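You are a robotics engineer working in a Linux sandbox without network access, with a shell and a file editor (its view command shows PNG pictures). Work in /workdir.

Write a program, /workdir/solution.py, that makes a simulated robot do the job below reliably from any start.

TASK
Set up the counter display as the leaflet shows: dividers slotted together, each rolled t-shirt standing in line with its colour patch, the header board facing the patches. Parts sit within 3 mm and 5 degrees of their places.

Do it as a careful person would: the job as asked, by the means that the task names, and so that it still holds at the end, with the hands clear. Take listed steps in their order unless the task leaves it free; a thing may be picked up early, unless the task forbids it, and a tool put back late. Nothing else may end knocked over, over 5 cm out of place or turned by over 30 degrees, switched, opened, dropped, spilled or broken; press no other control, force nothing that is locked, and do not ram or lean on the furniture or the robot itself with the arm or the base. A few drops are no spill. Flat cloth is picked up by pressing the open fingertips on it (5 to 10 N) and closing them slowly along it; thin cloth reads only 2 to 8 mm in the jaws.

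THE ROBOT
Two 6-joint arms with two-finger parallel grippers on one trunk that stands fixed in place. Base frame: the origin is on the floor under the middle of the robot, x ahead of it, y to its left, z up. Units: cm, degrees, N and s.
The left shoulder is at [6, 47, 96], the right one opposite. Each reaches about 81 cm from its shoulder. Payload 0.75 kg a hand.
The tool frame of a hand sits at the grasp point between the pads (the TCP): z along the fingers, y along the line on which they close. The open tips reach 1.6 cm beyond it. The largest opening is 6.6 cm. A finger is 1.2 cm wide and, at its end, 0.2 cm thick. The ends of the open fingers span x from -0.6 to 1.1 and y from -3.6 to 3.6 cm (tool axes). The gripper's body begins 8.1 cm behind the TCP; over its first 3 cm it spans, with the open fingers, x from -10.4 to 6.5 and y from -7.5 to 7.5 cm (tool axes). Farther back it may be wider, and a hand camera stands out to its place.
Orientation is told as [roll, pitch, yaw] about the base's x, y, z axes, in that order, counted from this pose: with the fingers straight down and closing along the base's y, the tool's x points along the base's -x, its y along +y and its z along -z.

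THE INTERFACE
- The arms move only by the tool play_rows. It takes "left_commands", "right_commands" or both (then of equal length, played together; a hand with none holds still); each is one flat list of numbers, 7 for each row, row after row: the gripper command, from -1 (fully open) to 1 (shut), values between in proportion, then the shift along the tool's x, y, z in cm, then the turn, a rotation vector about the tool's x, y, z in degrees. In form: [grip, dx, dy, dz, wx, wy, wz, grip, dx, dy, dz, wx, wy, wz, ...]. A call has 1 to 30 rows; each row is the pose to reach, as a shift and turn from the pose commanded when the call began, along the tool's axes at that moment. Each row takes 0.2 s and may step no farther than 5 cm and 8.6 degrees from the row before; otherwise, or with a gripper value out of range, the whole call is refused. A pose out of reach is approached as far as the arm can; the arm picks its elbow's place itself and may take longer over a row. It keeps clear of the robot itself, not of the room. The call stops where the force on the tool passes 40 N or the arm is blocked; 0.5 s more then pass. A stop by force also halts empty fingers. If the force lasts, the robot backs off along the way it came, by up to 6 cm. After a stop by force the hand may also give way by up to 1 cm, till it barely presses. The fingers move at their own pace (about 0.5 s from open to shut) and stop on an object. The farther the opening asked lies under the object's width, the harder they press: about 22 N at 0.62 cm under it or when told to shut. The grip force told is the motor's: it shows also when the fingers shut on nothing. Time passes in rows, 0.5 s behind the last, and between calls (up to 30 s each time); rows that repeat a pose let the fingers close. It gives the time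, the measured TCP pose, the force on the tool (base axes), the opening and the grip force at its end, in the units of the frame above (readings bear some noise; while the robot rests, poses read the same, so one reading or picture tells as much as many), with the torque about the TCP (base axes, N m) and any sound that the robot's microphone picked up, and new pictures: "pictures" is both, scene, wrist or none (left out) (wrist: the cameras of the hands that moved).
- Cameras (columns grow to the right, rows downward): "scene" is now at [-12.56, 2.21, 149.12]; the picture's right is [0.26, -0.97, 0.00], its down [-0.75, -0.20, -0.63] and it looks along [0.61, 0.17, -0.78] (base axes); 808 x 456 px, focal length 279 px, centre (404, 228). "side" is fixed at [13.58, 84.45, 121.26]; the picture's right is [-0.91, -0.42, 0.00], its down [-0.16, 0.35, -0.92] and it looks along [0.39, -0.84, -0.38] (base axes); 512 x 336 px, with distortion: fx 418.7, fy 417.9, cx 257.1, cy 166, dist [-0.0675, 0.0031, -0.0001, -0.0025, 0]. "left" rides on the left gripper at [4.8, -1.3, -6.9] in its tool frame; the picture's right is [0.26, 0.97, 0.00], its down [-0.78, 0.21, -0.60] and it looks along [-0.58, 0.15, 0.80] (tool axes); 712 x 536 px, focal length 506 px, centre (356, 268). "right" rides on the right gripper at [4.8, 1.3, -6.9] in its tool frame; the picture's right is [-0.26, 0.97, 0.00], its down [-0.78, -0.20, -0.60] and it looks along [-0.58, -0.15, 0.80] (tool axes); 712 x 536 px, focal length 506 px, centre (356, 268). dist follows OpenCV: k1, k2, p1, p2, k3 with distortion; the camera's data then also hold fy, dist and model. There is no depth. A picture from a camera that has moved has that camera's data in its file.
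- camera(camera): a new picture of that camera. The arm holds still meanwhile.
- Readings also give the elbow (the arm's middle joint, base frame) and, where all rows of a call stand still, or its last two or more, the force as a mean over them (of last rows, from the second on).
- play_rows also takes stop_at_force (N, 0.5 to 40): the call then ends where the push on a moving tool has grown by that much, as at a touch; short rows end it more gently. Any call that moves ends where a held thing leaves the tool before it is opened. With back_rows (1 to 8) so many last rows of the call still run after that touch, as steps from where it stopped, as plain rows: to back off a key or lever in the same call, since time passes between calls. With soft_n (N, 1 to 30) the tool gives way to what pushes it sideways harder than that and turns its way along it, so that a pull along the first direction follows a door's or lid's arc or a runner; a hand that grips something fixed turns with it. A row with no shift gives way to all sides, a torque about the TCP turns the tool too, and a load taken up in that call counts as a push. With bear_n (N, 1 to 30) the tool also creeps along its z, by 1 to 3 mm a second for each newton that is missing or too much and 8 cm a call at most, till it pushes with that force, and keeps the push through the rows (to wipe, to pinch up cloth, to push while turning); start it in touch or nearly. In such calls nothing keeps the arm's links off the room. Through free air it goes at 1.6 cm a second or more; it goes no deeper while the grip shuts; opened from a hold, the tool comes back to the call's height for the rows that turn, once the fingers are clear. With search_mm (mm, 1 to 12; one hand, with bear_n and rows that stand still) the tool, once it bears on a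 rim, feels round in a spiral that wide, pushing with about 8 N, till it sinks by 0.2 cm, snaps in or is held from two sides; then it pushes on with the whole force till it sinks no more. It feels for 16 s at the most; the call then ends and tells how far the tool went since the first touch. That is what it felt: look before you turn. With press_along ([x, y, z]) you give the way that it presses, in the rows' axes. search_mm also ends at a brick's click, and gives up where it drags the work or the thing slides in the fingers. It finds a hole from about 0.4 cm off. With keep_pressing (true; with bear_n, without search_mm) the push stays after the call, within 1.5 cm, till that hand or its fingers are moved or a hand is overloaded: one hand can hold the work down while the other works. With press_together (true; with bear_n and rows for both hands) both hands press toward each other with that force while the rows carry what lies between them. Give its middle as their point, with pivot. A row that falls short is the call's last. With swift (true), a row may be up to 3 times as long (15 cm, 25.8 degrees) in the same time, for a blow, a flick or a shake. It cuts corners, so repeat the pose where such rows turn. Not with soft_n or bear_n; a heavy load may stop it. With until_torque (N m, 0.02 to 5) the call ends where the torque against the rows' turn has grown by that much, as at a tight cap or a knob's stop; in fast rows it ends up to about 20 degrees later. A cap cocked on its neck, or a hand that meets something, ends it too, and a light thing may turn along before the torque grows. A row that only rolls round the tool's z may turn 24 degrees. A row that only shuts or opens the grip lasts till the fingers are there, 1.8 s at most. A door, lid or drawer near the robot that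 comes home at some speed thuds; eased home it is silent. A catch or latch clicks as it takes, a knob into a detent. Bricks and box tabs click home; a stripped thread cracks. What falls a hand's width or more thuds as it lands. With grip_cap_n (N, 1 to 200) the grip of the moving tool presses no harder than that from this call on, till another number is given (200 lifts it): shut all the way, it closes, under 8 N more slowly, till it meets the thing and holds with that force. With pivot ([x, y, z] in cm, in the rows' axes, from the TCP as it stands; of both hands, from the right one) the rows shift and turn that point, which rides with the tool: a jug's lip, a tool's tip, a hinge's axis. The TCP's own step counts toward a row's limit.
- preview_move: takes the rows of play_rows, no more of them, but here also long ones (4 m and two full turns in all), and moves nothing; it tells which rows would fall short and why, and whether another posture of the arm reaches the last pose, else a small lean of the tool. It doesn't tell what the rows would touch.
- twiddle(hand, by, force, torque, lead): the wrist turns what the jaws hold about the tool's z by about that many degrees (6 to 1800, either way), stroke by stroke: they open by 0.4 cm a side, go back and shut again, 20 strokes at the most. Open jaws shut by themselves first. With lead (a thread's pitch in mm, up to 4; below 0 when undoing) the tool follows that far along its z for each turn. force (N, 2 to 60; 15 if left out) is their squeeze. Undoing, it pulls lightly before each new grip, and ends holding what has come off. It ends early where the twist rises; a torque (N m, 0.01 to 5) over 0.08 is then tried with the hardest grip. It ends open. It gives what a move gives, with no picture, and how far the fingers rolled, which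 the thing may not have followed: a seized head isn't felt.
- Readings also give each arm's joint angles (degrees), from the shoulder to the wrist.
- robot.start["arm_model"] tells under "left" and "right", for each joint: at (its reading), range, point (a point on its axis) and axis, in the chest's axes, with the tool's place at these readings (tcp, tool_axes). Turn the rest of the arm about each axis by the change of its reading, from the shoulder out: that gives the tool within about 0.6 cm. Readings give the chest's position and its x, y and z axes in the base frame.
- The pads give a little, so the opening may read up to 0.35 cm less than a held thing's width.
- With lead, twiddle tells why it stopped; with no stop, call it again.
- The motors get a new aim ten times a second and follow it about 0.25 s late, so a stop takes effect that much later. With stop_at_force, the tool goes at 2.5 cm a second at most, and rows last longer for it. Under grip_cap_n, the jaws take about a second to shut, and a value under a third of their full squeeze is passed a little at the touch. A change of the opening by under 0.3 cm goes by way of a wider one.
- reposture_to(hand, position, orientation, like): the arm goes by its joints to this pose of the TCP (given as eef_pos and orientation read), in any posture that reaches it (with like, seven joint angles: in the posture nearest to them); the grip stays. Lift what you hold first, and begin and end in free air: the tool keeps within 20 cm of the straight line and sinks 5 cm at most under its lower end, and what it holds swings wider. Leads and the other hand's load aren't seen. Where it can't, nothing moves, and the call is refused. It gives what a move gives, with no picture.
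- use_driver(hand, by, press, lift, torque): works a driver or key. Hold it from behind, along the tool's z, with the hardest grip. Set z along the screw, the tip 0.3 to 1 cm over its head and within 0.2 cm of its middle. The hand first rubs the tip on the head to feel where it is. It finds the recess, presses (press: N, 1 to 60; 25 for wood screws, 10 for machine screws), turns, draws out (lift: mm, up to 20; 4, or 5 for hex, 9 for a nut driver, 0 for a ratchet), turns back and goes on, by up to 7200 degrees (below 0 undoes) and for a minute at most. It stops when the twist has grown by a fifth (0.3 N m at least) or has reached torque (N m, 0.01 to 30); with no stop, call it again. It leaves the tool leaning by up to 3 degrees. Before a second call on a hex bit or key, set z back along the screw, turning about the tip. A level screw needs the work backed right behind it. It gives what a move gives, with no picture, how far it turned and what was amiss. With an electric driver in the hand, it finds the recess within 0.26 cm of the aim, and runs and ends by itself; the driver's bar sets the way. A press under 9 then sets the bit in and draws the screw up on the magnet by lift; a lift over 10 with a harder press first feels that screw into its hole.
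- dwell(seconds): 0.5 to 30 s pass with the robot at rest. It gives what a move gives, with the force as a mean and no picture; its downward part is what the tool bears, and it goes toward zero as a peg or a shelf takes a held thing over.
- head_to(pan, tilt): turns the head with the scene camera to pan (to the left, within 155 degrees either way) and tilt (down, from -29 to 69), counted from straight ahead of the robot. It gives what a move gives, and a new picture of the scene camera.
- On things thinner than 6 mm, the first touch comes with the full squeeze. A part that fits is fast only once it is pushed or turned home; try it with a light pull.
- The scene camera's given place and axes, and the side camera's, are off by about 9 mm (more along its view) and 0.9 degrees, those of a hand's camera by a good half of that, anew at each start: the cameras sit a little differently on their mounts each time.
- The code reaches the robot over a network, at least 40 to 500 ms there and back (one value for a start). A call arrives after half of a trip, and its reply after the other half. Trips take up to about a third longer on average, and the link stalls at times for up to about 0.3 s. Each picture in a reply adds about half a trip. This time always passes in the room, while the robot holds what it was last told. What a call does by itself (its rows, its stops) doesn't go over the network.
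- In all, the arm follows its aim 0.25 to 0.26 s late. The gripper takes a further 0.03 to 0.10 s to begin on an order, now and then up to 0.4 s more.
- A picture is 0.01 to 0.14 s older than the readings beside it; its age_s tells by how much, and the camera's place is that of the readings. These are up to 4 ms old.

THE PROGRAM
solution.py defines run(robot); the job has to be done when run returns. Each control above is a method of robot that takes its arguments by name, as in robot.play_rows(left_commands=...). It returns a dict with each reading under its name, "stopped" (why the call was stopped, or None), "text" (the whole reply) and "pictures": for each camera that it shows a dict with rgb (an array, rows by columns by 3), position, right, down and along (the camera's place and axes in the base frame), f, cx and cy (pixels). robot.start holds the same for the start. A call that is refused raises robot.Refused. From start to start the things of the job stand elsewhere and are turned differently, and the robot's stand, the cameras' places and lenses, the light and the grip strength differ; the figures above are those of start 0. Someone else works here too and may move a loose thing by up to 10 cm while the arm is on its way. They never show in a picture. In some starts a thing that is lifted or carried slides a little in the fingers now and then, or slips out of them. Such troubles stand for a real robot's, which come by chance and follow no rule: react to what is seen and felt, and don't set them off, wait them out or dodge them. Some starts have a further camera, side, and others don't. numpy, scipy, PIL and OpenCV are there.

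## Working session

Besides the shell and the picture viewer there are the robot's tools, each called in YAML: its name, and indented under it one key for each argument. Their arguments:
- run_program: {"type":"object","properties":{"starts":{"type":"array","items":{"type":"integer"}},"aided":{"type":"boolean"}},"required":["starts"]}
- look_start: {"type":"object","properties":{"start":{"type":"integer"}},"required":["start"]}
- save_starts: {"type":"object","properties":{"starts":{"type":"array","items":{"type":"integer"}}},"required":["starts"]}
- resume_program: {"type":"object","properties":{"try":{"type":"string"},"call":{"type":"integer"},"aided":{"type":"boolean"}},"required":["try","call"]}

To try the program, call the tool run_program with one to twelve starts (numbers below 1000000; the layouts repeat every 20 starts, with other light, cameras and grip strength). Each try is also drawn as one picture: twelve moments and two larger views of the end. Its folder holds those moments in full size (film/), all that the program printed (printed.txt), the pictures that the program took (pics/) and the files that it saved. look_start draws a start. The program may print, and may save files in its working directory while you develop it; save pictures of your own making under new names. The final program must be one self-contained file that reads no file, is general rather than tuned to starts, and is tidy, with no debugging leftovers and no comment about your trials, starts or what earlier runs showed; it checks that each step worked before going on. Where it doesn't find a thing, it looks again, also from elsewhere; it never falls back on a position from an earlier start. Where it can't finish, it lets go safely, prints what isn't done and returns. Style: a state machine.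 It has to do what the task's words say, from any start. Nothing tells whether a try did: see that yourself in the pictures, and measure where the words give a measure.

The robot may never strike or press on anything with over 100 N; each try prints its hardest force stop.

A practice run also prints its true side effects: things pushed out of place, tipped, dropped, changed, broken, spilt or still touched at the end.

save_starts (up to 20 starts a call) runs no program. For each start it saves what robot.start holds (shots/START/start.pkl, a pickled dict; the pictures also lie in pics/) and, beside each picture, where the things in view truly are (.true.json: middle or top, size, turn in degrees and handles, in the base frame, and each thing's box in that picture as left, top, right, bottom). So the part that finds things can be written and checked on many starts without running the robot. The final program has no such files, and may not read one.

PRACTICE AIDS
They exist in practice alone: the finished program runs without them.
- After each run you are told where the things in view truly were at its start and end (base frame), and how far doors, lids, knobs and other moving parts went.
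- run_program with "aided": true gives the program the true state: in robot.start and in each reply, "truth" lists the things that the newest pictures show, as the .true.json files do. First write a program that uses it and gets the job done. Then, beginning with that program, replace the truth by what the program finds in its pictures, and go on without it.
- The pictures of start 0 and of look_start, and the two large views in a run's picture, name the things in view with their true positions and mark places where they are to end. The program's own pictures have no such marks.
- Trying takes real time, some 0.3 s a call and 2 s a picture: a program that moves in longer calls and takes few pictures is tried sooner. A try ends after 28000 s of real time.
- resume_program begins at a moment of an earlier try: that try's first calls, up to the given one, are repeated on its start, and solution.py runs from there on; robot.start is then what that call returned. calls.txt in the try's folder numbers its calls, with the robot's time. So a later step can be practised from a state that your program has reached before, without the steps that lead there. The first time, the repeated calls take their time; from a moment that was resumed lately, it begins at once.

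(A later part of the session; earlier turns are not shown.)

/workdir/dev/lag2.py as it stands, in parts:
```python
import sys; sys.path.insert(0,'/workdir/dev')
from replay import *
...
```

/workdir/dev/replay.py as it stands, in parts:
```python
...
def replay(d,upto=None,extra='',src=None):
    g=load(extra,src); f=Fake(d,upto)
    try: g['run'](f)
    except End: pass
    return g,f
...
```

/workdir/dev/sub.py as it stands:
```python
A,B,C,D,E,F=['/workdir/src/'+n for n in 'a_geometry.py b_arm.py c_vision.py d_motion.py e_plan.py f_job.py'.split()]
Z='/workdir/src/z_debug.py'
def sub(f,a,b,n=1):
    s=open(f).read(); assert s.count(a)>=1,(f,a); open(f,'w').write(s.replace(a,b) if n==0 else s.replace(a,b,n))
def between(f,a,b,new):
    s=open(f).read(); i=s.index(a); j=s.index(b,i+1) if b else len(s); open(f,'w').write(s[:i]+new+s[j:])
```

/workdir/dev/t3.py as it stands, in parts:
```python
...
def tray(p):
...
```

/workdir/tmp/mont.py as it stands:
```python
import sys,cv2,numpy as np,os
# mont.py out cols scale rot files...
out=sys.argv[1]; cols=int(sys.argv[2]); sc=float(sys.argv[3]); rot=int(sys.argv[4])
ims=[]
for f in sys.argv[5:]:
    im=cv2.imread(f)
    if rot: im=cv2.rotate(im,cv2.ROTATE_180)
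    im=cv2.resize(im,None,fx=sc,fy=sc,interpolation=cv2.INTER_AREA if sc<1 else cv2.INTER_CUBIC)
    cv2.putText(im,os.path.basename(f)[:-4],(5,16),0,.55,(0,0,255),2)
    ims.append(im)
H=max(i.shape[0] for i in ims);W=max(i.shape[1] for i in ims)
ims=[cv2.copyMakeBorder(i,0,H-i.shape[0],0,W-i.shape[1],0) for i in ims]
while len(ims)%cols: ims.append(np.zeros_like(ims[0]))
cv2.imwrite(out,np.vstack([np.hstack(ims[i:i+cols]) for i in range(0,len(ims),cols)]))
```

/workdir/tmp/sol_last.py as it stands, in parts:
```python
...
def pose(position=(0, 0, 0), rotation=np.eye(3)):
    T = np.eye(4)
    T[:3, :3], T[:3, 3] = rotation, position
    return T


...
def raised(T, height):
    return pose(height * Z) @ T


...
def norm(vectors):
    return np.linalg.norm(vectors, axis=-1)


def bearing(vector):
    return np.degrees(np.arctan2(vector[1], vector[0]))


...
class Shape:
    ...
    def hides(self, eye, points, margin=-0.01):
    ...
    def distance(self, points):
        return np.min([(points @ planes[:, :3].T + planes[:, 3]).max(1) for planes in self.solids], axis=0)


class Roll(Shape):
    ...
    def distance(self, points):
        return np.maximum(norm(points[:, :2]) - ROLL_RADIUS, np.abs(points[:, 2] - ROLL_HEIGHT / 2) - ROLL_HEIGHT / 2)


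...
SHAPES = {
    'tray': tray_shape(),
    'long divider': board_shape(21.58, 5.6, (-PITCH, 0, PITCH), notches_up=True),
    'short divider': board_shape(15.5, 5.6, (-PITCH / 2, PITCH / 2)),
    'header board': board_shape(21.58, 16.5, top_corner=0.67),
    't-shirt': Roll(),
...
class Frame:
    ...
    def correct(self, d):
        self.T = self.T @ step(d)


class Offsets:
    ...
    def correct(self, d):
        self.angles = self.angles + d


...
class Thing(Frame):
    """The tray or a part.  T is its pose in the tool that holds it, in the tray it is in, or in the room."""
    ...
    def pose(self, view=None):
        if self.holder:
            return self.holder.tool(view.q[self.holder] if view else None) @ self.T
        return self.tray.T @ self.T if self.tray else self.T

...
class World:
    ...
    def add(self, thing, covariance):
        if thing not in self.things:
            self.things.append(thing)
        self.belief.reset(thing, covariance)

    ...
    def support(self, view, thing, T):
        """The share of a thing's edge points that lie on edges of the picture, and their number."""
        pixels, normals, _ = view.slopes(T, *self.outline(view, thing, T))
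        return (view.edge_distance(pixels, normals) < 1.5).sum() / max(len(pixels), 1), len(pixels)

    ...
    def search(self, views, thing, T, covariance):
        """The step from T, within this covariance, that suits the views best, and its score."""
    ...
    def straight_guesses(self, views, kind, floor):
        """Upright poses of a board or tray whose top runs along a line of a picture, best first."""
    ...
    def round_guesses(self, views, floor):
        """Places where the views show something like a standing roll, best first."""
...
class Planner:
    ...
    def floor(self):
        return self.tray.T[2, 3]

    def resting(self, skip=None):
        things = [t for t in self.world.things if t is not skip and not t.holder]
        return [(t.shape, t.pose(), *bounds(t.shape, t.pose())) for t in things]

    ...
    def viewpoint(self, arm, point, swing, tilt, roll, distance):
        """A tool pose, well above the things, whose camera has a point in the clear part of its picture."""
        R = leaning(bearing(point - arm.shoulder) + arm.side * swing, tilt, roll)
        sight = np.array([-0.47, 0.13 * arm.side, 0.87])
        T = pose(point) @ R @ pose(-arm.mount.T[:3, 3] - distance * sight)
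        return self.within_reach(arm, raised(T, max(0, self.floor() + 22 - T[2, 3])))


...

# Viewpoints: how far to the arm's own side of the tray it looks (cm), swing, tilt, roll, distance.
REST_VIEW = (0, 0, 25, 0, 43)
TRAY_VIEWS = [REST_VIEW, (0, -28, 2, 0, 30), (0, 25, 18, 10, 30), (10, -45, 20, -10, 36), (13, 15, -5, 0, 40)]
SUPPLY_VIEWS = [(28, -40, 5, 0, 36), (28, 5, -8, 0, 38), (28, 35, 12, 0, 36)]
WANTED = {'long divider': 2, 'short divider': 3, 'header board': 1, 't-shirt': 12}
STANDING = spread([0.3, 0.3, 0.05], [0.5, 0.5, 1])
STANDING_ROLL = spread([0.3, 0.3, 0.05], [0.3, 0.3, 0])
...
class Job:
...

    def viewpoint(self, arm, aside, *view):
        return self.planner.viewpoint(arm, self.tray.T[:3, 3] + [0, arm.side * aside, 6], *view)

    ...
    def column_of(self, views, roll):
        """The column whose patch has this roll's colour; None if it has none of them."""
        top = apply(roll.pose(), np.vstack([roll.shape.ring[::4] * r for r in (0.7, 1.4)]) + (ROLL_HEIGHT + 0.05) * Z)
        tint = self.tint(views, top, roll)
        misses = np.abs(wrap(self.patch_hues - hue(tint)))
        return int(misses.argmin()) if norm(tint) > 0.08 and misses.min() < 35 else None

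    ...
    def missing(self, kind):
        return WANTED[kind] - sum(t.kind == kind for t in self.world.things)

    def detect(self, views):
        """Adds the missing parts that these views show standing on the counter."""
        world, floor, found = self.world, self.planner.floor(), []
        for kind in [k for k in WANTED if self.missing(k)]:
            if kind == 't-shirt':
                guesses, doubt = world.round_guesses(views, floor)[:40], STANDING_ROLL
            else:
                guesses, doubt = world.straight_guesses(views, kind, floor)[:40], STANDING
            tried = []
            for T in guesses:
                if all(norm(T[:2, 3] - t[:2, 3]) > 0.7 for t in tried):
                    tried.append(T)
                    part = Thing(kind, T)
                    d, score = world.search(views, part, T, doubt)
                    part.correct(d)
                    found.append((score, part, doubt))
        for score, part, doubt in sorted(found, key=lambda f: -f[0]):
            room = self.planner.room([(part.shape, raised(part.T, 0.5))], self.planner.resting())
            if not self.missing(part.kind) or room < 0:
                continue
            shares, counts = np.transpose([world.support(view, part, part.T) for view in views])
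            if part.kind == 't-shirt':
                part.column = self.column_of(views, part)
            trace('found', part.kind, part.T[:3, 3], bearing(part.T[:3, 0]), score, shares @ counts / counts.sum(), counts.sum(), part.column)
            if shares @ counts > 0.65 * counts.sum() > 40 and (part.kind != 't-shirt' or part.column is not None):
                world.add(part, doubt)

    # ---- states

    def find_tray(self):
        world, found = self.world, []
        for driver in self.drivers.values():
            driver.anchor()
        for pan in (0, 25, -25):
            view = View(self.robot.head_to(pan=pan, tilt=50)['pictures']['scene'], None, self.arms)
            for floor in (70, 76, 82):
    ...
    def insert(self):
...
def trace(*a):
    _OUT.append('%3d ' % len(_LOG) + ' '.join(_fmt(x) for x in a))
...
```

View /workdir/tmp/m.png

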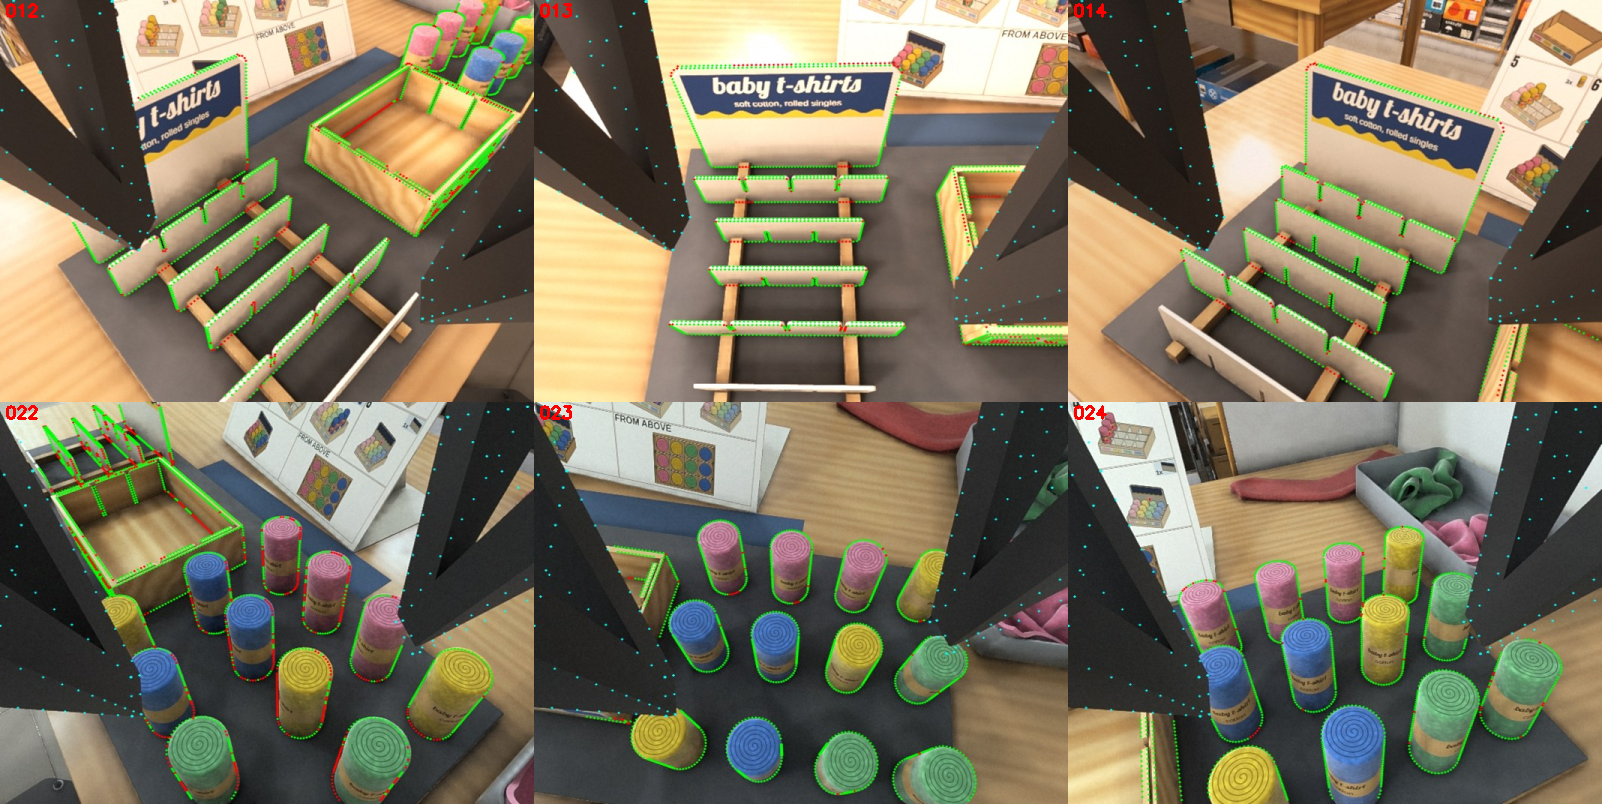

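```bash
cd /workdir; grep -E "plan|down|placed|settle" runs/008_start0/trace.txt | sed -n '/t-0/,$p' | cut -c1-175 | head -120
```

```text
136 == plan right t-0 [61.33 -29.61 75.18] -> [38.50 0.00 75.18] cost 0.23 tilt 8 grip [0.14 0.00 8.23] yaw [-0.00 60.00] str [56.27 55.16]
140   settle [0.09 0.09 0.25 0.21 -0.10 -0.08] [0.01 -0.01 -0.46 0.18 0.31 0.03] [-1.00 1.00 -0.12 0.17 -1.00 1.00]
147   settle [-0.05 0.23 0.07 0.24 -0.09 0.11] [0.15 0.15 -0.39 0.06 -0.01 0.03] [1.00 1.00 1.00 -1.00 -1.00 1.00]
148   settle [0.21 0.05 0.06 0.21 -0.11 0.09] [-0.17 0.14 -0.38 0.08 -0.00 -0.29] [1.00 1.00 -1.00 1.00 -0.22 0.69]
149   settle [0.22 -0.07 0.07 0.08 -0.31 0.02] [-0.16 -0.07 0.02 -0.20 -0.19 -0.12] [-1.00 1.00 -1.00 1.00 -0.02 -1.00]
150   settle [-0.06 0.17 0.01 0.26 -0.05 -0.11] [0.11 0.05 -0.09 0.08 -0.21 0.20] [-1.00 -1.00 0.55 -1.00 -1.00 -1.00]
152 down -0.05 tool [0.21 0.09 0.09 0.31 -0.32 0.13] part [0.27 0.18 0.09 0.43 -0.34 0.13] tray [51.46 3.61 75.18] -0.25
156 placed t-shirt [[0.96 102] [1.00 75]] [0.31 0.15] [0.27 0.17 0.01 0.13 -0.07 0.13]
156 == plan left t-0 [38.77 0.17 75.20] -> [56.59 11.53 75.78] cost 1.10 tilt 16 grip [-0.01 0.00 8.24] yaw [-39.87 -30.27] str [52.02 56.48]
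159   settle [0.10 -0.04 0.13 -0.14 -0.05 0.08] [-0.08 -0.02 -0.21 0.05 0.08 -0.02] [-1.00 1.00 -1.00 -1.00 -1.00 1.00]
165   settle [-0.16 0.19 -0.32 0.40 0.45 0.09] [-0.03 -0.06 0.61 -0.08 0.05 0.06] [-1.00 -1.00 1.00 1.00 -1.00 -1.00]
166   settle [0.10 -0.08 -0.06 -0.04 -0.25 -0.02] [0.05 0.18 -0.17 -0.13 -0.24 0.05] [-0.75 -1.00 1.00 -1.00 1.00 1.00]
167   settle [0.06 -0.01 0.16 -0.38 -0.09 -0.06] [-0.12 -0.20 0.11 0.31 -0.21 -0.21] [1.00 1.00 -1.00 -1.00 -1.00 1.00]
169 down 4.37 tool [-0.03 -0.02 -0.16 -0.03 -0.03 -0.11] part [-0.09 0.02 -0.30 0.62 1.06 -0.09] tray [51.46 3.63 75.18] -0.34
171 down -0.05 tool [0.04 -0.04 0.11 -0.21 -0.32 -0.12] part [0.09 -0.07 0.11 -0.76 -1.29 -0.16] tray [51.46 3.63 75.18] -0.34
175 placed t-shirt [[0.80 50] [0.92 66]] [0.15 1.17] [0.19 -0.14 0.01 -0.55 -1.03 -0.16]
175 == plan right t-0 [61.37 -21.80 75.17] -> [38.50 0.00 75.18] cost 0.57 tilt 12 grip [0.06 0.00 8.24] yaw [30.00 60.00] str [57.53 53.70]
178   settle [-0.07 0.03 -0.06 -0.13 0.19 0.04] [0.07 0.10 -0.11 -0.05 0.24 0.04] [1.00 1.00 -1.00 -0.19 -1.00 1.00]
185   settle [-0.15 0.05 0.06 0.12 -0.05 -0.03] [0.15 -0.22 0.33 -0.02 -0.23 0.20] [1.00 1.00 1.00 -1.00 -1.00 1.00]
186   settle [-0.02 -0.07 0.14 -0.07 0.22 0.07] [-0.08 -0.13 -0.07 0.20 0.38 -0.22] [1.00 -1.00 1.00 -0.52 -1.00 1.00]
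188 down -0.05 tool [-0.15 -0.06 0.07 -0.04 0.32 -0.09] part [-0.19 -0.02 0.09 0.06 0.38 -0.14] tray [51.47 3.61 75.18] -0.21
192 placed t-shirt [[1.00 102] [1.00 64]] [0.18 0.23] [-0.17 -0.01 0.01 0.23 -0.02 -0.14]
192 == plan left t-0 [38.33 -0.01 75.19] -> [51.29 11.56 75.78] cost 0.29 tilt 8 grip [0.14 0.00 8.23] yaw [-50.14 -30.28] str [54.70 55.18]
195   settle [-0.12 -0.03 -0.09 0.06 0.21 0.10] [0.08 0.10 -0.03 0.13 0.10 0.14] [-1.00 1.00 1.00 -1.00 -1.00 1.00]
201   settle [-0.01 -0.10 -0.03 0.05 0.02 0.03] [0.10 0.20 -0.32 -0.05 0.17 0.14] [1.00 1.00 1.00 -1.00 -1.00 1.00]
202   settle [0.10 0.02 0.21 -0.28 -0.20 -0.06] [-0.12 -0.21 0.01 0.13 -0.14 -0.20] [1.00 1.00 -1.00 -1.00 1.00 1.00]
203   settle [0.08 0.06 -0.11 0.09 0.04 -0.07] [-0.09 0.19 -0.14 -0.03 0.03 -0.16] [-1.00 -1.00 0.14 1.00 -1.00 -1.00]
204   settle [0.02 0.08 0.03 0.15 0.18 -0.06] [-0.09 0.11 -0.28 0.02 0.40 -0.17] [-1.00 1.00 -1.00 -0.67 0.71 -1.00]
206 down 4.37 tool [0.01 0.10 -0.35 0.18 0.38 0.00] part [-0.03 0.12 -0.41 -0.24 -0.41 0.04] tray [51.46 3.64 75.18] -0.33
208 down -0.05 tool [-0.08 0.02 0.12 0.01 0.04 -0.07] part [-0.05 -0.01 0.18 -0.03 -0.02 -0.07] tray [51.46 3.64 75.18] -0.33
212 placed t-shirt [[0.88 50] [0.98 54]] [0.05 0.36] [-0.02 -0.03 0.04 -0.36 0.01 -0.07]
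212 == plan right t-0 [61.42 -13.98 75.18] -> [46.02 11.62 75.78] cost 6.49 tilt 40 grip [-0.48 0.00 8.14] yaw [70.00 49.66] str [55.27 57.99]
215   settle [-0.10 0.02 -0.08 -0.10 0.20 -0.12] [0.08 -0.07 0.22 -0.13 -0.07 0.27] [1.00 1.00 -1.00 -1.00 -1.00 1.00]
221   settle [0.12 0.10 0.02 0.22 -0.52 0.15] [0.01 0.11 -0.04 -0.29 -0.56 -0.06] [1.00 1.00 1.00 -1.00 -1.00 1.00]
222   settle [-0.12 -0.06 0.07 0.17 0.35 -0.12] [-0.01 -0.44 0.67 0.30 -0.17 0.14] [0.20 1.00 -1.00 -1.00 -1.00 -1.00]
223   settle [0.04 0.06 0.41 0.11 0.03 0.04] [-0.02 0.04 -0.84 0.24 0.71 -0.23] [-0.21 -1.00 1.00 1.00 -1.00 1.00]
224   settle [0.09 0.06 -0.07 0.16 -0.39 0.16] [-0.01 0.06 0.17 -0.19 -0.59 -0.09] [-0.58 1.00 -1.00 1.00 1.00 -1.00]
226 down 4.37 tool [0.06 0.07 0.10 0.34 -0.22 0.00] part [0.08 0.11 0.12 0.35 -0.09 -0.07] tray [51.45 3.61 75.18] -0.19
228 down -0.05 tool [0.09 0.08 0.28 0.31 -0.39 0.14] part [0.11 0.09 0.25 0.03 -0.15 0.16] tray [51.46 3.61 75.18] -0.19
232 placed t-shirt [[0.87 54] [0.93 45]] [0.19 0.12] [0.11 0.15 0.01 0.09 0.09 0.16]
232 == plan left t-1 [41.39 -13.84 75.22] -> [56.57 6.22 75.78] cost 5.75 tilt 36 grip [-0.40 0.00 8.17] yaw [-60.00 -80.27] str [58.10 56.31]
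235   settle [-0.00 0.15 -0.00 -0.01 0.12 0.18] [-0.07 -0.38 0.75 0.03 -0.31 0.12] [0.87 1.00 -1.00 1.00 1.00 -1.00]
241   settle [-0.06 -0.02 -0.31 0.08 0.24 0.12] [0.05 0.17 0.23 0.05 -0.21 0.06] [1.00 1.00 1.00 1.00 -1.00 -1.00]
242   settle [0.05 -0.06 0.08 -0.11 -0.15 -0.04] [0.02 0.08 -0.26 0.02 0.01 -0.03] [1.00 1.00 1.00 1.00 -1.00 1.00]
244 down 4.37 tool [0.11 -0.03 0.16 -0.03 -0.19 0.13] part [0.10 -0.01 0.05 -0.12 -0.18 0.08] tray [51.45 3.63 75.18] -0.32
246 down -0.05 tool [0.09 -0.06 0.10 -0.18 -0.17 0.13] part [0.12 -0.13 0.08 -0.44 -0.24 0.12] tray [51.46 3.63 75.18] -0.32
250 placed t-shirt [[0.88 50] [0.90 42]] [0.16 0.37] [0.15 -0.10 -0.02 -0.36 -0.10 0.13]
250 == plan right t-1 [61.29 -37.42 75.16] -> [51.30 6.29 75.78] cost 5.11 tilt 40 grip [-0.48 0.00 8.14] yaw [40.00 49.69] str [45.54 56.90]
254   settle [0.10 0.06 -0.14 -0.00 -0.05 -0.23] [0.12 0.26 -0.14 0.18 -0.33 0.04] [1.00 1.00 -1.00 1.00 -1.00 -1.00]
261   settle [-0.00 -0.24 -0.25 -0.63 0.12 0.01] [-0.07 -0.06 0.36 -0.28 0.26 -0.06] [1.00 1.00 1.00 -1.00 -1.00 1.00]
262   settle [-0.16 0.08 -0.01 -0.06 0.14 -0.10] [0.18 -0.01 -0.02 -0.19 0.17 0.40] [-1.00 -1.00 1.00 -1.00 1.00 -1.00]
263   settle [0.03 0.04 0.28 0.16 0.18 -0.28] [0.00 0.01 -0.56 0.01 0.54 0.36] [1.00 -0.21 -0.45 -1.00 1.00 1.00]
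264   settle [0.02 0.14 0.16 0.38 -0.08 0.11] [0.00 0.04 -0.24 0.32 -0.14 -0.20] [0.07 0.31 -1.00 0.18 1.00 1.00]
266 down 4.37 tool [0.02 -0.01 -0.25 0.07 -0.16 -0.06] part [0.01 -0.06 -0.31 -0.30 0.17 -0.08] tray [51.45 3.62 75.18] -0.24
268 down -0.05 tool [0.13 0.13 0.21 0.21 -0.15 -0.07] part [0.08 0.11 0.26 -0.32 0.31 -0.08] tray [51.45 3.62 75.18] -0.22
272 placed t-shirt [[0.83 52] [1.00 47]] [0.26 0.43] [0.13 0.19 0.01 -0.04 0.42 -0.09]
272 == plan right t-1 [51.41 6.46 75.80] -> [51.27 6.27 75.78] cost 7.57 tilt 40 grip [-0.48 0.00 8.14] yaw [49.67 49.75] str [57.23 56.87]
274   settle [0.22 -0.00 -0.13 0.03 -0.30 -0.12] [-0.09 0.39 -0.41 -0.31 -0.20 0.15] [1.00 1.00 -1.00 -1.00 1.00 1.00]
275   settle [0.00 -0.13 -0.03 -0.32 0.07 0.02] [-0.05 -0.09 0.09 -0.14 0.28 -0.03] [-1.00 1.00 -1.00 -1.00 -1.00 1.00]
281   settle [-0.06 -0.04 0.29 0.16 0.01 0.01] [-0.01 -0.44 0.35 0.15 -0.01 -0.06] [-0.71 1.00 1.00 1.00 -1.00 -1.00]
282   settle [0.04 0.07 0.01 0.11 0.03 0.01] [-0.01 0.20 -0.38 0.12 0.11 -0.05] [-0.37 -1.00 1.00 1.00 -0.32 -1.00]
284 down 4.37 tool [0.01 0.03 0.39 0.16 -0.23 0.12] part [0.02 -0.05 0.33 -0.29 0.02 0.11] tray [51.46 3.61 75.18] -0.23
286 down -0.05 tool [0.00 0.12 0.38 0.28 0.06 0.05] part [-0.05 0.09 0.46 -0.19 0.44 0.04] tray [51.45 3.62 75.18] -0.21
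290 placed t-shirt [[0.73 51] [0.98 45]] [0.14 0.67] [-0.02 0.11 0.03 -0.25 0.62 0.04]
290 == plan right t-1 [51.31 -29.54 75.19] -> [45.97 6.29 75.78] cost 3.42 tilt 32 grip [-0.33 0.00 8.19] yaw [0.00 39.76] str [39.18 56.43]
292   settle [-0.10 0.09 -0.18 0.37 0.28 0.04] [-0.02 0.12 0.11 0.73 -0.35 -0.48] [-1.00 1.00 -1.00 -1.00 -1.00 1.00]
298   settle [0.13 -0.14 -0.22 -0.32 0.13 -0.20] [-0.14 0.27 -0.20 -0.08 0.27 0.02] [-1.00 1.00 1.00 -1.00 -1.00 1.00]
299   settle [-0.04 -0.04 -0.18 -0.24 0.31 -0.10] [-0.01 0.23 -0.23 0.12 0.37 0.01] [-1.00 1.00 -1.00 -1.00 1.00 0.62]
301 down 4.37 tool [-0.05 -0.05 -0.08 -0.33 0.17 0.11] part [-0.10 -0.13 -0.07 -0.64 0.61 0.09] tray [51.45 3.61 75.18] -0.22
303 down -0.05 tool [0.05 0.08 0.05 0.07 -0.02 0.16] part [-0.07 0.02 0.09 -0.50 0.79 0.09] tray [51.45 3.62 75.18] -0.18
307 placed t-shirt [[0.81 53] [1.00 49]] [0.12 0.89] [-0.05 0.10 0.02 -0.31 0.84 0.09]
307 == plan right t-2 [41.27 -37.32 75.14] -> [56.55 0.94 75.78] cost 4.79 tilt 40 grip [-0.48 0.00 8.14] yaw [20.00 49.77] str [23.78 56.75]
309   settle [-0.19 0.06 -0.00 -0.51 0.09 0.19] [0.45 -0.27 0.23 1.83 -0.43 -1.87] [1.00 1.00 -1.00 1.00 1.00 -1.00]
310   settle [-0.10 -0.10 -0.03 0.08 0.04 -0.25] [-0.09 -0.08 0.26 0.43 0.15 -0.26] [1.00 -1.00 1.00 1.00 -1.00 -1.00]
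316   settle [-0.00 0.05 0.08 -0.36 -0.36 -0.19] [0.22 0.01 -0.19 -0.94 0.09 0.68] [-1.00 1.00 1.00 1.00 -1.00 1.00]
317   settle [0.32 -0.18 0.12 0.11 -0.33 -0.45] [-0.21 0.04 -0.18 -0.35 -0.21 0.33] [1.00 0.19 -1.00 -1.00 1.00 1.00]
318   settle [-0.04 -0.07 0.07 -0.16 0.07 -0.20] [0.04 -0.17 0.12 -0.32 0.17 0.39] [-1.00 0.94 -1.00 -1.00 -1.00 1.00]
320 down 4.37 tool [-0.01 0.19 0.13 -0.14 -0.35 0.76] part [0.00 0.10 0.09 0.08 -0.54 0.74] tray [51.45 3.62 75.18] -0.23
322 down -0.05 tool [0.11 0.05 0.17 -0.19 -0.39 0.23] part [0.28 0.22 0.17 0.17 -0.46 0.09] tray [51.45 3.61 75.18] -0.22
326 placed t-shirt [[0.73 48] [0.91 45]] [0.22 1.01] [0.16 0.25 -0.01 0.81 -0.60 0.10]
326 == plan right t-2 [51.28 -37.36 75.15] -> [51.24 0.95 75.78] cost 2.79 tilt 32 grip [-0.33 0.00 8.19] yaw [10.00 39.76] str [35.99 55.52]
328   settle [-0.02 0.04 -0.00 -0.02 -0.21 -0.18] [0.15 -0.03 0.16 -1.38 -0.30 1.61] [-1.00 1.00 -1.00 -1.00 -1.00 1.00]
334   settle [-0.06 -0.11 -0.24 -0.25 0.52 0.20] [-0.14 0.15 -0.01 0.52 0.36 -0.55] [1.00 1.00 1.00 -1.00 -1.00 1.00]
335   settle [0.11 -0.12 -0.13 0.15 0.27 -0.73] [-0.12 0.14 -0.05 -0.08 0.04 0.73] [-1.00 1.00 -0.33 1.00 1.00 -1.00]
336   settle [0.11 -0.02 0.23 0.21 -0.21 0.12] [-0.11 -0.17 -0.02 0.12 -0.12 -0.27] [-1.00 1.00 -1.00 -1.00 0.94 1.00]
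337   settle [-0.02 -0.09 -0.19 0.11 0.38 -0.44] [-0.08 0.03 0.24 0.16 -0.07 0.40] [-1.00 -1.00 -0.52 1.00 -1.00 -1.00]
339 down 4.37 tool [-0.02 -0.08 0.24 -0.01 0.26 -0.23] part [-0.07 -0.09 0.26 -0.27 0.56 -0.22] tray [51.46 3.61 75.18] -0.26
341 down -0.05 tool [0.12 0.07 0.31 0.09 -0.14 -0.08] part [0.11 0.06 0.35 0.00 0.01 -0.10] tray [51.45 3.61 75.18] -0.24
345 placed t-shirt [[0.84 51] [0.98 48]] [0.14 0.14] [0.06 0.13 0.01 0.10 0.10 -0.10]
345 == plan right t-2 [41.31 -29.48 75.19] -> [45.95 0.99 75.78] cost 1.69 tilt 20 grip [-0.09 0.00 8.24] yaw [30.00 49.77] str [33.40 56.11]
347   settle [0.11 -0.06 -0.05 -0.01 -0.40 -0.33] [-0.01 0.07 0.14 -0.59 -0.59 0.75] [1.00 1.00 -1.00 1.00 -1.00 -1.00]
353   settle [-0.16 0.03 -0.05 0.14 0.23 0.25] [0.03 -0.20 0.46 0.36 -0.22 -0.27] [1.00 1.00 1.00 1.00 -1.00 -1.00]
354   settle [-0.12 -0.06 0.06 -0.16 0.18 0.21] [0.02 -0.16 0.14 0.11 0.26 -0.21] [0.74 -1.00 1.00 1.00 -1.00 -1.00]
355   settle [-0.06 -0.03 -0.02 -0.29 0.33 0.05] [-0.00 0.21 -0.46 0.09 0.67 -0.07] [0.58 -1.00 1.00 1.00 1.00 -1.00]
357 down 4.37 tool [-0.06 -0.09 -0.05 -0.36 0.15 0.11] part [-0.08 -0.17 -0.01 -0.67 0.39 0.10] tray [51.46 3.62 75.18] -0.22
359 down -0.05 tool [0.07 0.07 0.13 0.13 -0.10 -0.18] part [0.05 0.05 0.15 -0.10 0.10 -0.19] tray [51.46 3.62 75.18] -0.21
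363 placed t-shirt [[0.91 44] [0.98 61]] [0.18 0.27] [0.12 0.11 -0.01 -0.20 0.18 -0.20]
363 == plan right t-3 [41.35 -21.67 75.21] -> [56.53 -4.35 75.78] cost 3.07 tilt 32 grip [-0.33 0.00 8.19] yaw [40.00 39.81] str [33.20 55.65]
365   settle [0.14 -0.03 0.01 -0.10 -0.14 -0.08] [-0.07 0.10 -0.18 -0.94 -0.03 0.85] [1.00 1.00 -1.00 1.00 -1.00 -1.00]
371   settle [0.03 -0.03 0.09 0.23 -0.17 0.23] [-0.11 -0.22 0.34 0.31 -0.40 -0.46] [-1.00 1.00 1.00 1.00 -1.00 -1.00]
373 down 4.37 tool [0.24 0.00 0.26 0.31 -0.39 -0.07] part [0.28 0.01 0.27 -0.04 0.01 -0.08] tray [51.45 3.62 75.18] -0.22
375 down -0.05 tool [0.11 0.01 0.20 0.03 -0.12 -0.09] part [0.05 0.02 0.19 -0.02 0.13 -0.14] tray [51.46 3.62 75.18] -0.21
379 placed t-shirt [[0.86 42] [0.96 53]] [0.13 0.39] [0.09 0.04 -0.03 -0.25 0.30 -0.14]
379 == plan right t-3 [51.37 -21.73 75.19] -> [51.22 -4.34 75.78] cost 1.56 tilt 20 grip [-0.09 0.00 8.24] yaw [30.00 39.77] str [45.78 55.89]
381   settle [0.10 0.04 -0.14 0.09 0.10 -0.12] [-0.05 0.34 -0.30 0.16 0.00 -0.03] [1.00 1.00 -1.00 1.00 -1.00 -1.00]
387   settle [-0.13 -0.03 -0.03 0.03 0.29 0.16] [-0.02 -0.16 0.30 0.31 0.04 -0.23] [-1.00 1.00 1.00 1.00 -1.00 -1.00]
388   settle [0.01 -0.04 -0.01 -0.02 -0.14 0.13] [-0.02 -0.13 0.28 -0.06 -0.24 -0.15] [-0.61 -1.00 1.00 1.00 1.00 -1.00]
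390 down 4.37 tool [0.03 -0.03 -0.24 -0.24 0.06 -0.00] part [-0.03 -0.09 -0.26 -0.51 0.47 -0.07] tray [51.45 3.62 75.18] -0.22
392 down -0.05 tool [0.12 -0.16 -0.01 -0.11 -0.07 -0.23] part [-0.02 -0.21 0.09 -0.53 0.72 -0.29] tray [51.46 3.63 75.18] -0.21
396 placed t-shirt [[0.93 43] [0.97 59]] [0.17 0.64] [0.02 -0.20 0.01 -0.55 0.33 -0.29]
396 == plan right t-3 [51.38 -13.92 75.20] -> [45.93 -4.30 75.78] cost 1.15 tilt 16 grip [-0.01 0.00 8.24] yaw [40.00 39.78] str [51.45 53.68]
398   settle [-0.25 0.15 -0.21 0.19 0.35 -0.03] [0.17 0.06 0.29 0.39 -0.18 0.03] [1.00 1.00 -1.00 -1.00 -1.00 1.00]
399   settle [0.15 0.05 0.40 0.17 -0.39 0.06] [-0.02 -0.30 -0.20 -0.09 0.09 -0.04] [1.00 1.00 1.00 1.00 -1.00 0.80]
400   settle [-0.15 -0.04 -0.04 -0.08 0.29 -0.07] [0.03 -0.09 0.19 0.09 0.18 0.07] [-0.52 -1.00 -1.00 -1.00 1.00 -0.98]
401   settle [0.06 0.06 0.07 0.05 -0.23 0.35] [0.01 -0.01 -0.09 0.00 -0.10 -0.35] [0.65 -1.00 1.00 1.00 1.00 1.00]
407   settle [-0.15 -0.07 -0.14 -0.35 0.23 0.07] [0.09 0.02 0.18 -0.07 0.22 0.03] [1.00 1.00 1.00 -1.00 -1.00 1.00]
408   settle [0.00 -0.04 0.03 -0.13 0.05 -0.03] [-0.01 0.01 -0.10 -0.06 0.22 0.01] [1.00 0.39 1.00 -1.00 1.00 0.65]
410 down 4.37 tool [-0.02 -0.10 0.00 -0.29 0.09 -0.09] part [-0.07 -0.16 -0.08 -0.46 0.36 -0.11] tray [51.45 3.63 75.18] -0.20
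412 down -0.05 tool [0.07 0.01 0.12 0.07 -0.16 0.12] part [0.06 -0.00 0.20 -0.13 0.10 0.13] tray [51.46 3.63 75.18] -0.20
416 placed t-shirt [[0.95 43] [0.96 67]] [0.16 0.22] [0.16 0.03 0.01 -0.21 -0.07 0.13]
```

```bash
cd /workdir; cat > tmp/e1.py <<'EOF'
import sys; sys.path.insert(0,'/workdir/dev')
from sub import *
sub(F,"SUPPLY_VIEWS = [(28, -40, 5, 0, 36), (28, 5, -8, 0, 38), (28, 35, 12, 0, 36)]","SUPPLY_VIEWS = [(-3, 28, -40, 5, 0, 38), (-3, 28, 5, -8, 0, 40), (-3, 28, 35, 12, 0, 38)]")
sub(F,"""# Viewpoints: how far to the arm's own side of the tray it looks (cm), swing, tilt, roll, distance.
REST_VIEW = (0, 0, 25, 0, 43)
TRAY_VIEWS = [REST_VIEW, (0, -28, 2, 0, 30), (0, 25, 18, 10, 30), (10, -45, 20, -10, 36), (13, 15, -5, 0, 40)]""",
"""# Viewpoints: how far beyond the tray and to the arm's own side of it the hand looks, swing, tilt, roll, distance.
REST_VIEW = (0, 0, 0, 25, 0, 43)
TRAY_VIEWS = [REST_VIEW, (0, 0, -28, 2, 0, 30), (0, 0, 25, 18, 10, 30),
              (0, 10, -45, 20, -10, 36), (0, 13, 15, -5, 0, 40)]""")
sub(F,"""    def viewpoint(self, arm, aside, *view):
        return self.planner.viewpoint(arm, self.tray.T[:3, 3] + [0, arm.side * aside, 6], *view)""",
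"""    def viewpoint(self, arm, ahead, aside, *view):
        return self.planner.viewpoint(arm, self.tray.T[:3, 3] + [ahead, arm.side * aside, 6], *view)""")
between(F,"    def detect(self, views):","    # ---- states",'''    def support(self, views, thing):
        """The share of a thing's edge points that these views bear out, and the number of the points."""
        shares, counts = np.transpose([self.world.support(view, thing, thing.pose(view)) for view in views])
        return shares @ counts / max(counts.sum(), 1), counts.sum()

    def candidates(self, views, kind):
        """The likeliest parts of a kind that stand where nothing else is known to."""
        world, planner, tried = self.world, self.planner, []
        if kind == 't-shirt':
            guesses, doubt = world.round_guesses(views, planner.floor()), STANDING_ROLL
        else:
            guesses, doubt = world.straight_guesses(views, kind, planner.floor()), STANDING
        obstacles = planner.resting()
        for T in guesses:
            if len(tried) > 10 + 2 * self.missing(kind):
                return
            if all(norm(T[:2, 3] - t[:2, 3]) > 0.7 for t in tried) \\
                    and planner.room([(SHAPES[kind], raised(T, 0.5))], obstacles) > -0.1:
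                tried.append(T)
                part = Thing(kind, T)
                d, score = world.search(views, part, T, doubt)
                part.correct(d)
                yield score, part, doubt

    def detect(self, views):
        """Adds the missing parts that these views show; each one found tells what it hides."""
        while True:
            known = len(self.world.things)
            found = [c for kind in WANTED if self.missing(kind) for c in self.candidates(views, kind)]
            for score, part, doubt in sorted(found, key=lambda f: -f[0]):
                room = self.planner.room([(part.shape, raised(part.T, 0.5))], self.planner.resting())
                if score <= 0 or not self.missing(part.kind) or room < 0:
                    continue
                share, count = self.support(views, part)
                if part.kind == 't-shirt':
                    part.column = self.column_of(views, part)
                trace('found', part.kind, part.T[:3, 3], bearing(part.T[:3, 0]), score, share, count, part.column)
                if share > 0.65 and count > 60 and (part.kind != 't-shirt' or part.column is not None):
                    self.world.add(part, doubt)
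            if len(self.world.things) == known:
                return

''')
EOF
python tmp/e1.py; cat > dev/v1.py <<'EOF'
import sys; sys.path.insert(0,'/workdir/dev')
from replay import *
import time
t=time.time()
g,f=replay(sys.argv[1],25)
print('\n'.join(l for l in g['_OUT'] if 'look' not in l), time.time()-t)
EOF
python dev/v1.py runs/008_start1 | cut -c1-200 & python dev/v1.py runs/008_start3 | cut -c1-200; wait
```

```text
  3 find_tray -> survey t=3
 24 found long divider [59.33 33.36 75.43] 0.20 285.35 0.88 883.00 None
 24 found short divider [54.13 33.33 75.48] 0.56 213.07 0.87 679.00 None
 24 found header board [64.57 33.49 75.38] 0.86 200.49 0.82 737.00 None
 24 found long divider [43.73 33.15 75.46] 0.32 198.56 0.85 608.00 None
 24 found short divider [48.96 33.25 75.39] 0.63 179.08 0.87 530.00 None
 24 found t-shirt [52.23 -28.83 75.42] -0.00 144.43 0.99 306.00 1
 24 found t-shirt [62.28 -28.72 75.41] 0.00 140.48 0.89 380.00 0
 24 found t-shirt [62.18 -20.92 75.34] -0.00 138.24 0.83 408.00 0
 24 found t-shirt [42.26 -28.94 75.43] -0.00 133.94 1.00 286.00 2
 24 found t-shirt [52.21 -21.04 75.38] -0.00 124.19 0.88 339.00 3
 24 found t-shirt [62.06 -13.12 75.38] -0.00 122.65 0.90 325.00 0
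 24 found t-shirt [62.36 -36.55 75.34] -0.00 122.11 0.95 301.00 1
 24 found t-shirt [52.38 -36.64 75.35] -0.00 110.98 0.97 252.00 2
 24 found t-shirt [42.14 -21.17 75.35] -0.00 109.21 0.96 247.00 3
 24 found t-shirt [52.05 -13.24 75.45] 0.00 102.40 0.93 252.00 3
 24 found t-shirt [42.38 -36.74 75.41] 0.00 65.54 0.98 158.00 2
 24 found t-shirt [42.05 -13.29 75.44] 0.00 64.07 0.99 146.00 1
 24 survey -> choose t=117
 24 == plan left lo [43.77 33.19 75.40] -> [54.29 4.31 76.00] cost 3.41 tilt 30 grip [-0.00 1.79 5.10] yaw [-89.42 -89.38] str [37.84 57.25] 50.09150171279907
  3 find_tray -> survey t=3
 25 found long divider [58.18 33.18 75.20] 0.52 296.83 0.86 857.00 None
 25 found long divider [42.52 33.22 75.19] 0.12 291.18 0.86 816.00 None
 25 found short divider [47.78 33.15 75.19] -0.33 234.04 0.89 678.00 None
 25 found short divider [52.95 33.14 75.23] -0.00 227.42 0.87 678.00 None
 25 found header board [63.35 33.15 75.20] -0.01 204.37 0.83 690.00 None
 25 found t-shirt [50.35 -21.17 75.33] -0.00 137.51 0.89 408.00 3
 25 found t-shirt [50.29 -28.99 75.34] -0.00 136.96 0.98 347.00 1
 25 found t-shirt [60.28 -13.34 75.28] 0.00 124.81 0.90 374.00 0
 25 found t-shirt [60.36 -21.20 75.34] 0.00 116.94 0.91 359.00 0
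 25 found t-shirt [50.32 -13.38 75.33] 0.00 116.72 0.95 326.00 3
 25 found t-shirt [60.35 -28.97 75.30] -0.00 115.17 0.94 335.00 0
 25 found t-shirt [40.30 -28.98 75.33] -0.00 110.10 0.96 294.00 2
 25 found t-shirt [60.41 -36.82 75.25] 0.00 96.60 0.95 288.00 1
 25 found t-shirt [40.24 -21.19 75.36] 0.00 95.10 0.96 253.00 3
 25 found t-shirt [50.36 -36.82 75.33] -0.00 89.89 0.94 266.00 2
 25 found t-shirt [40.24 -13.38 75.31] 0.00 64.63 0.99 171.00 1
 25 found t-shirt [40.32 -36.73 75.35] 0.00 50.21 0.88 167.00 2
 25 found short divider [37.31 33.24 75.27] -0.19 102.42 0.88 382.00 None
 25 survey -> choose t=119
 25 == plan left lo [42.48 33.14 75.25] -> [52.72 4.15 75.87] cost 3.36 tilt 30 grip [-0.00 1.79 5.10] yaw [-90.00 -90.01] str [37.80 57.21] 51.45801830291748
```

```bash
cd /workdir; ls runs/008_start3/ov | head -20 | tr '\n' ' '; python tmp/mont.py tmp/m.png 3 0.6 0 runs/008_start3/ov/{011,012,013,021,022,023}.jpg
```

```text
006.jpg 007.jpg 008.jpg 009.jpg 011.jpg 012.jpg 013.jpg 014.jpg 016.jpg 017.jpg 018.jpg 019.jpg 020.jpg 021.jpg 022.jpg 023.jpg 025.jpg 030.jpg 031.jpg 036.jpg 
```

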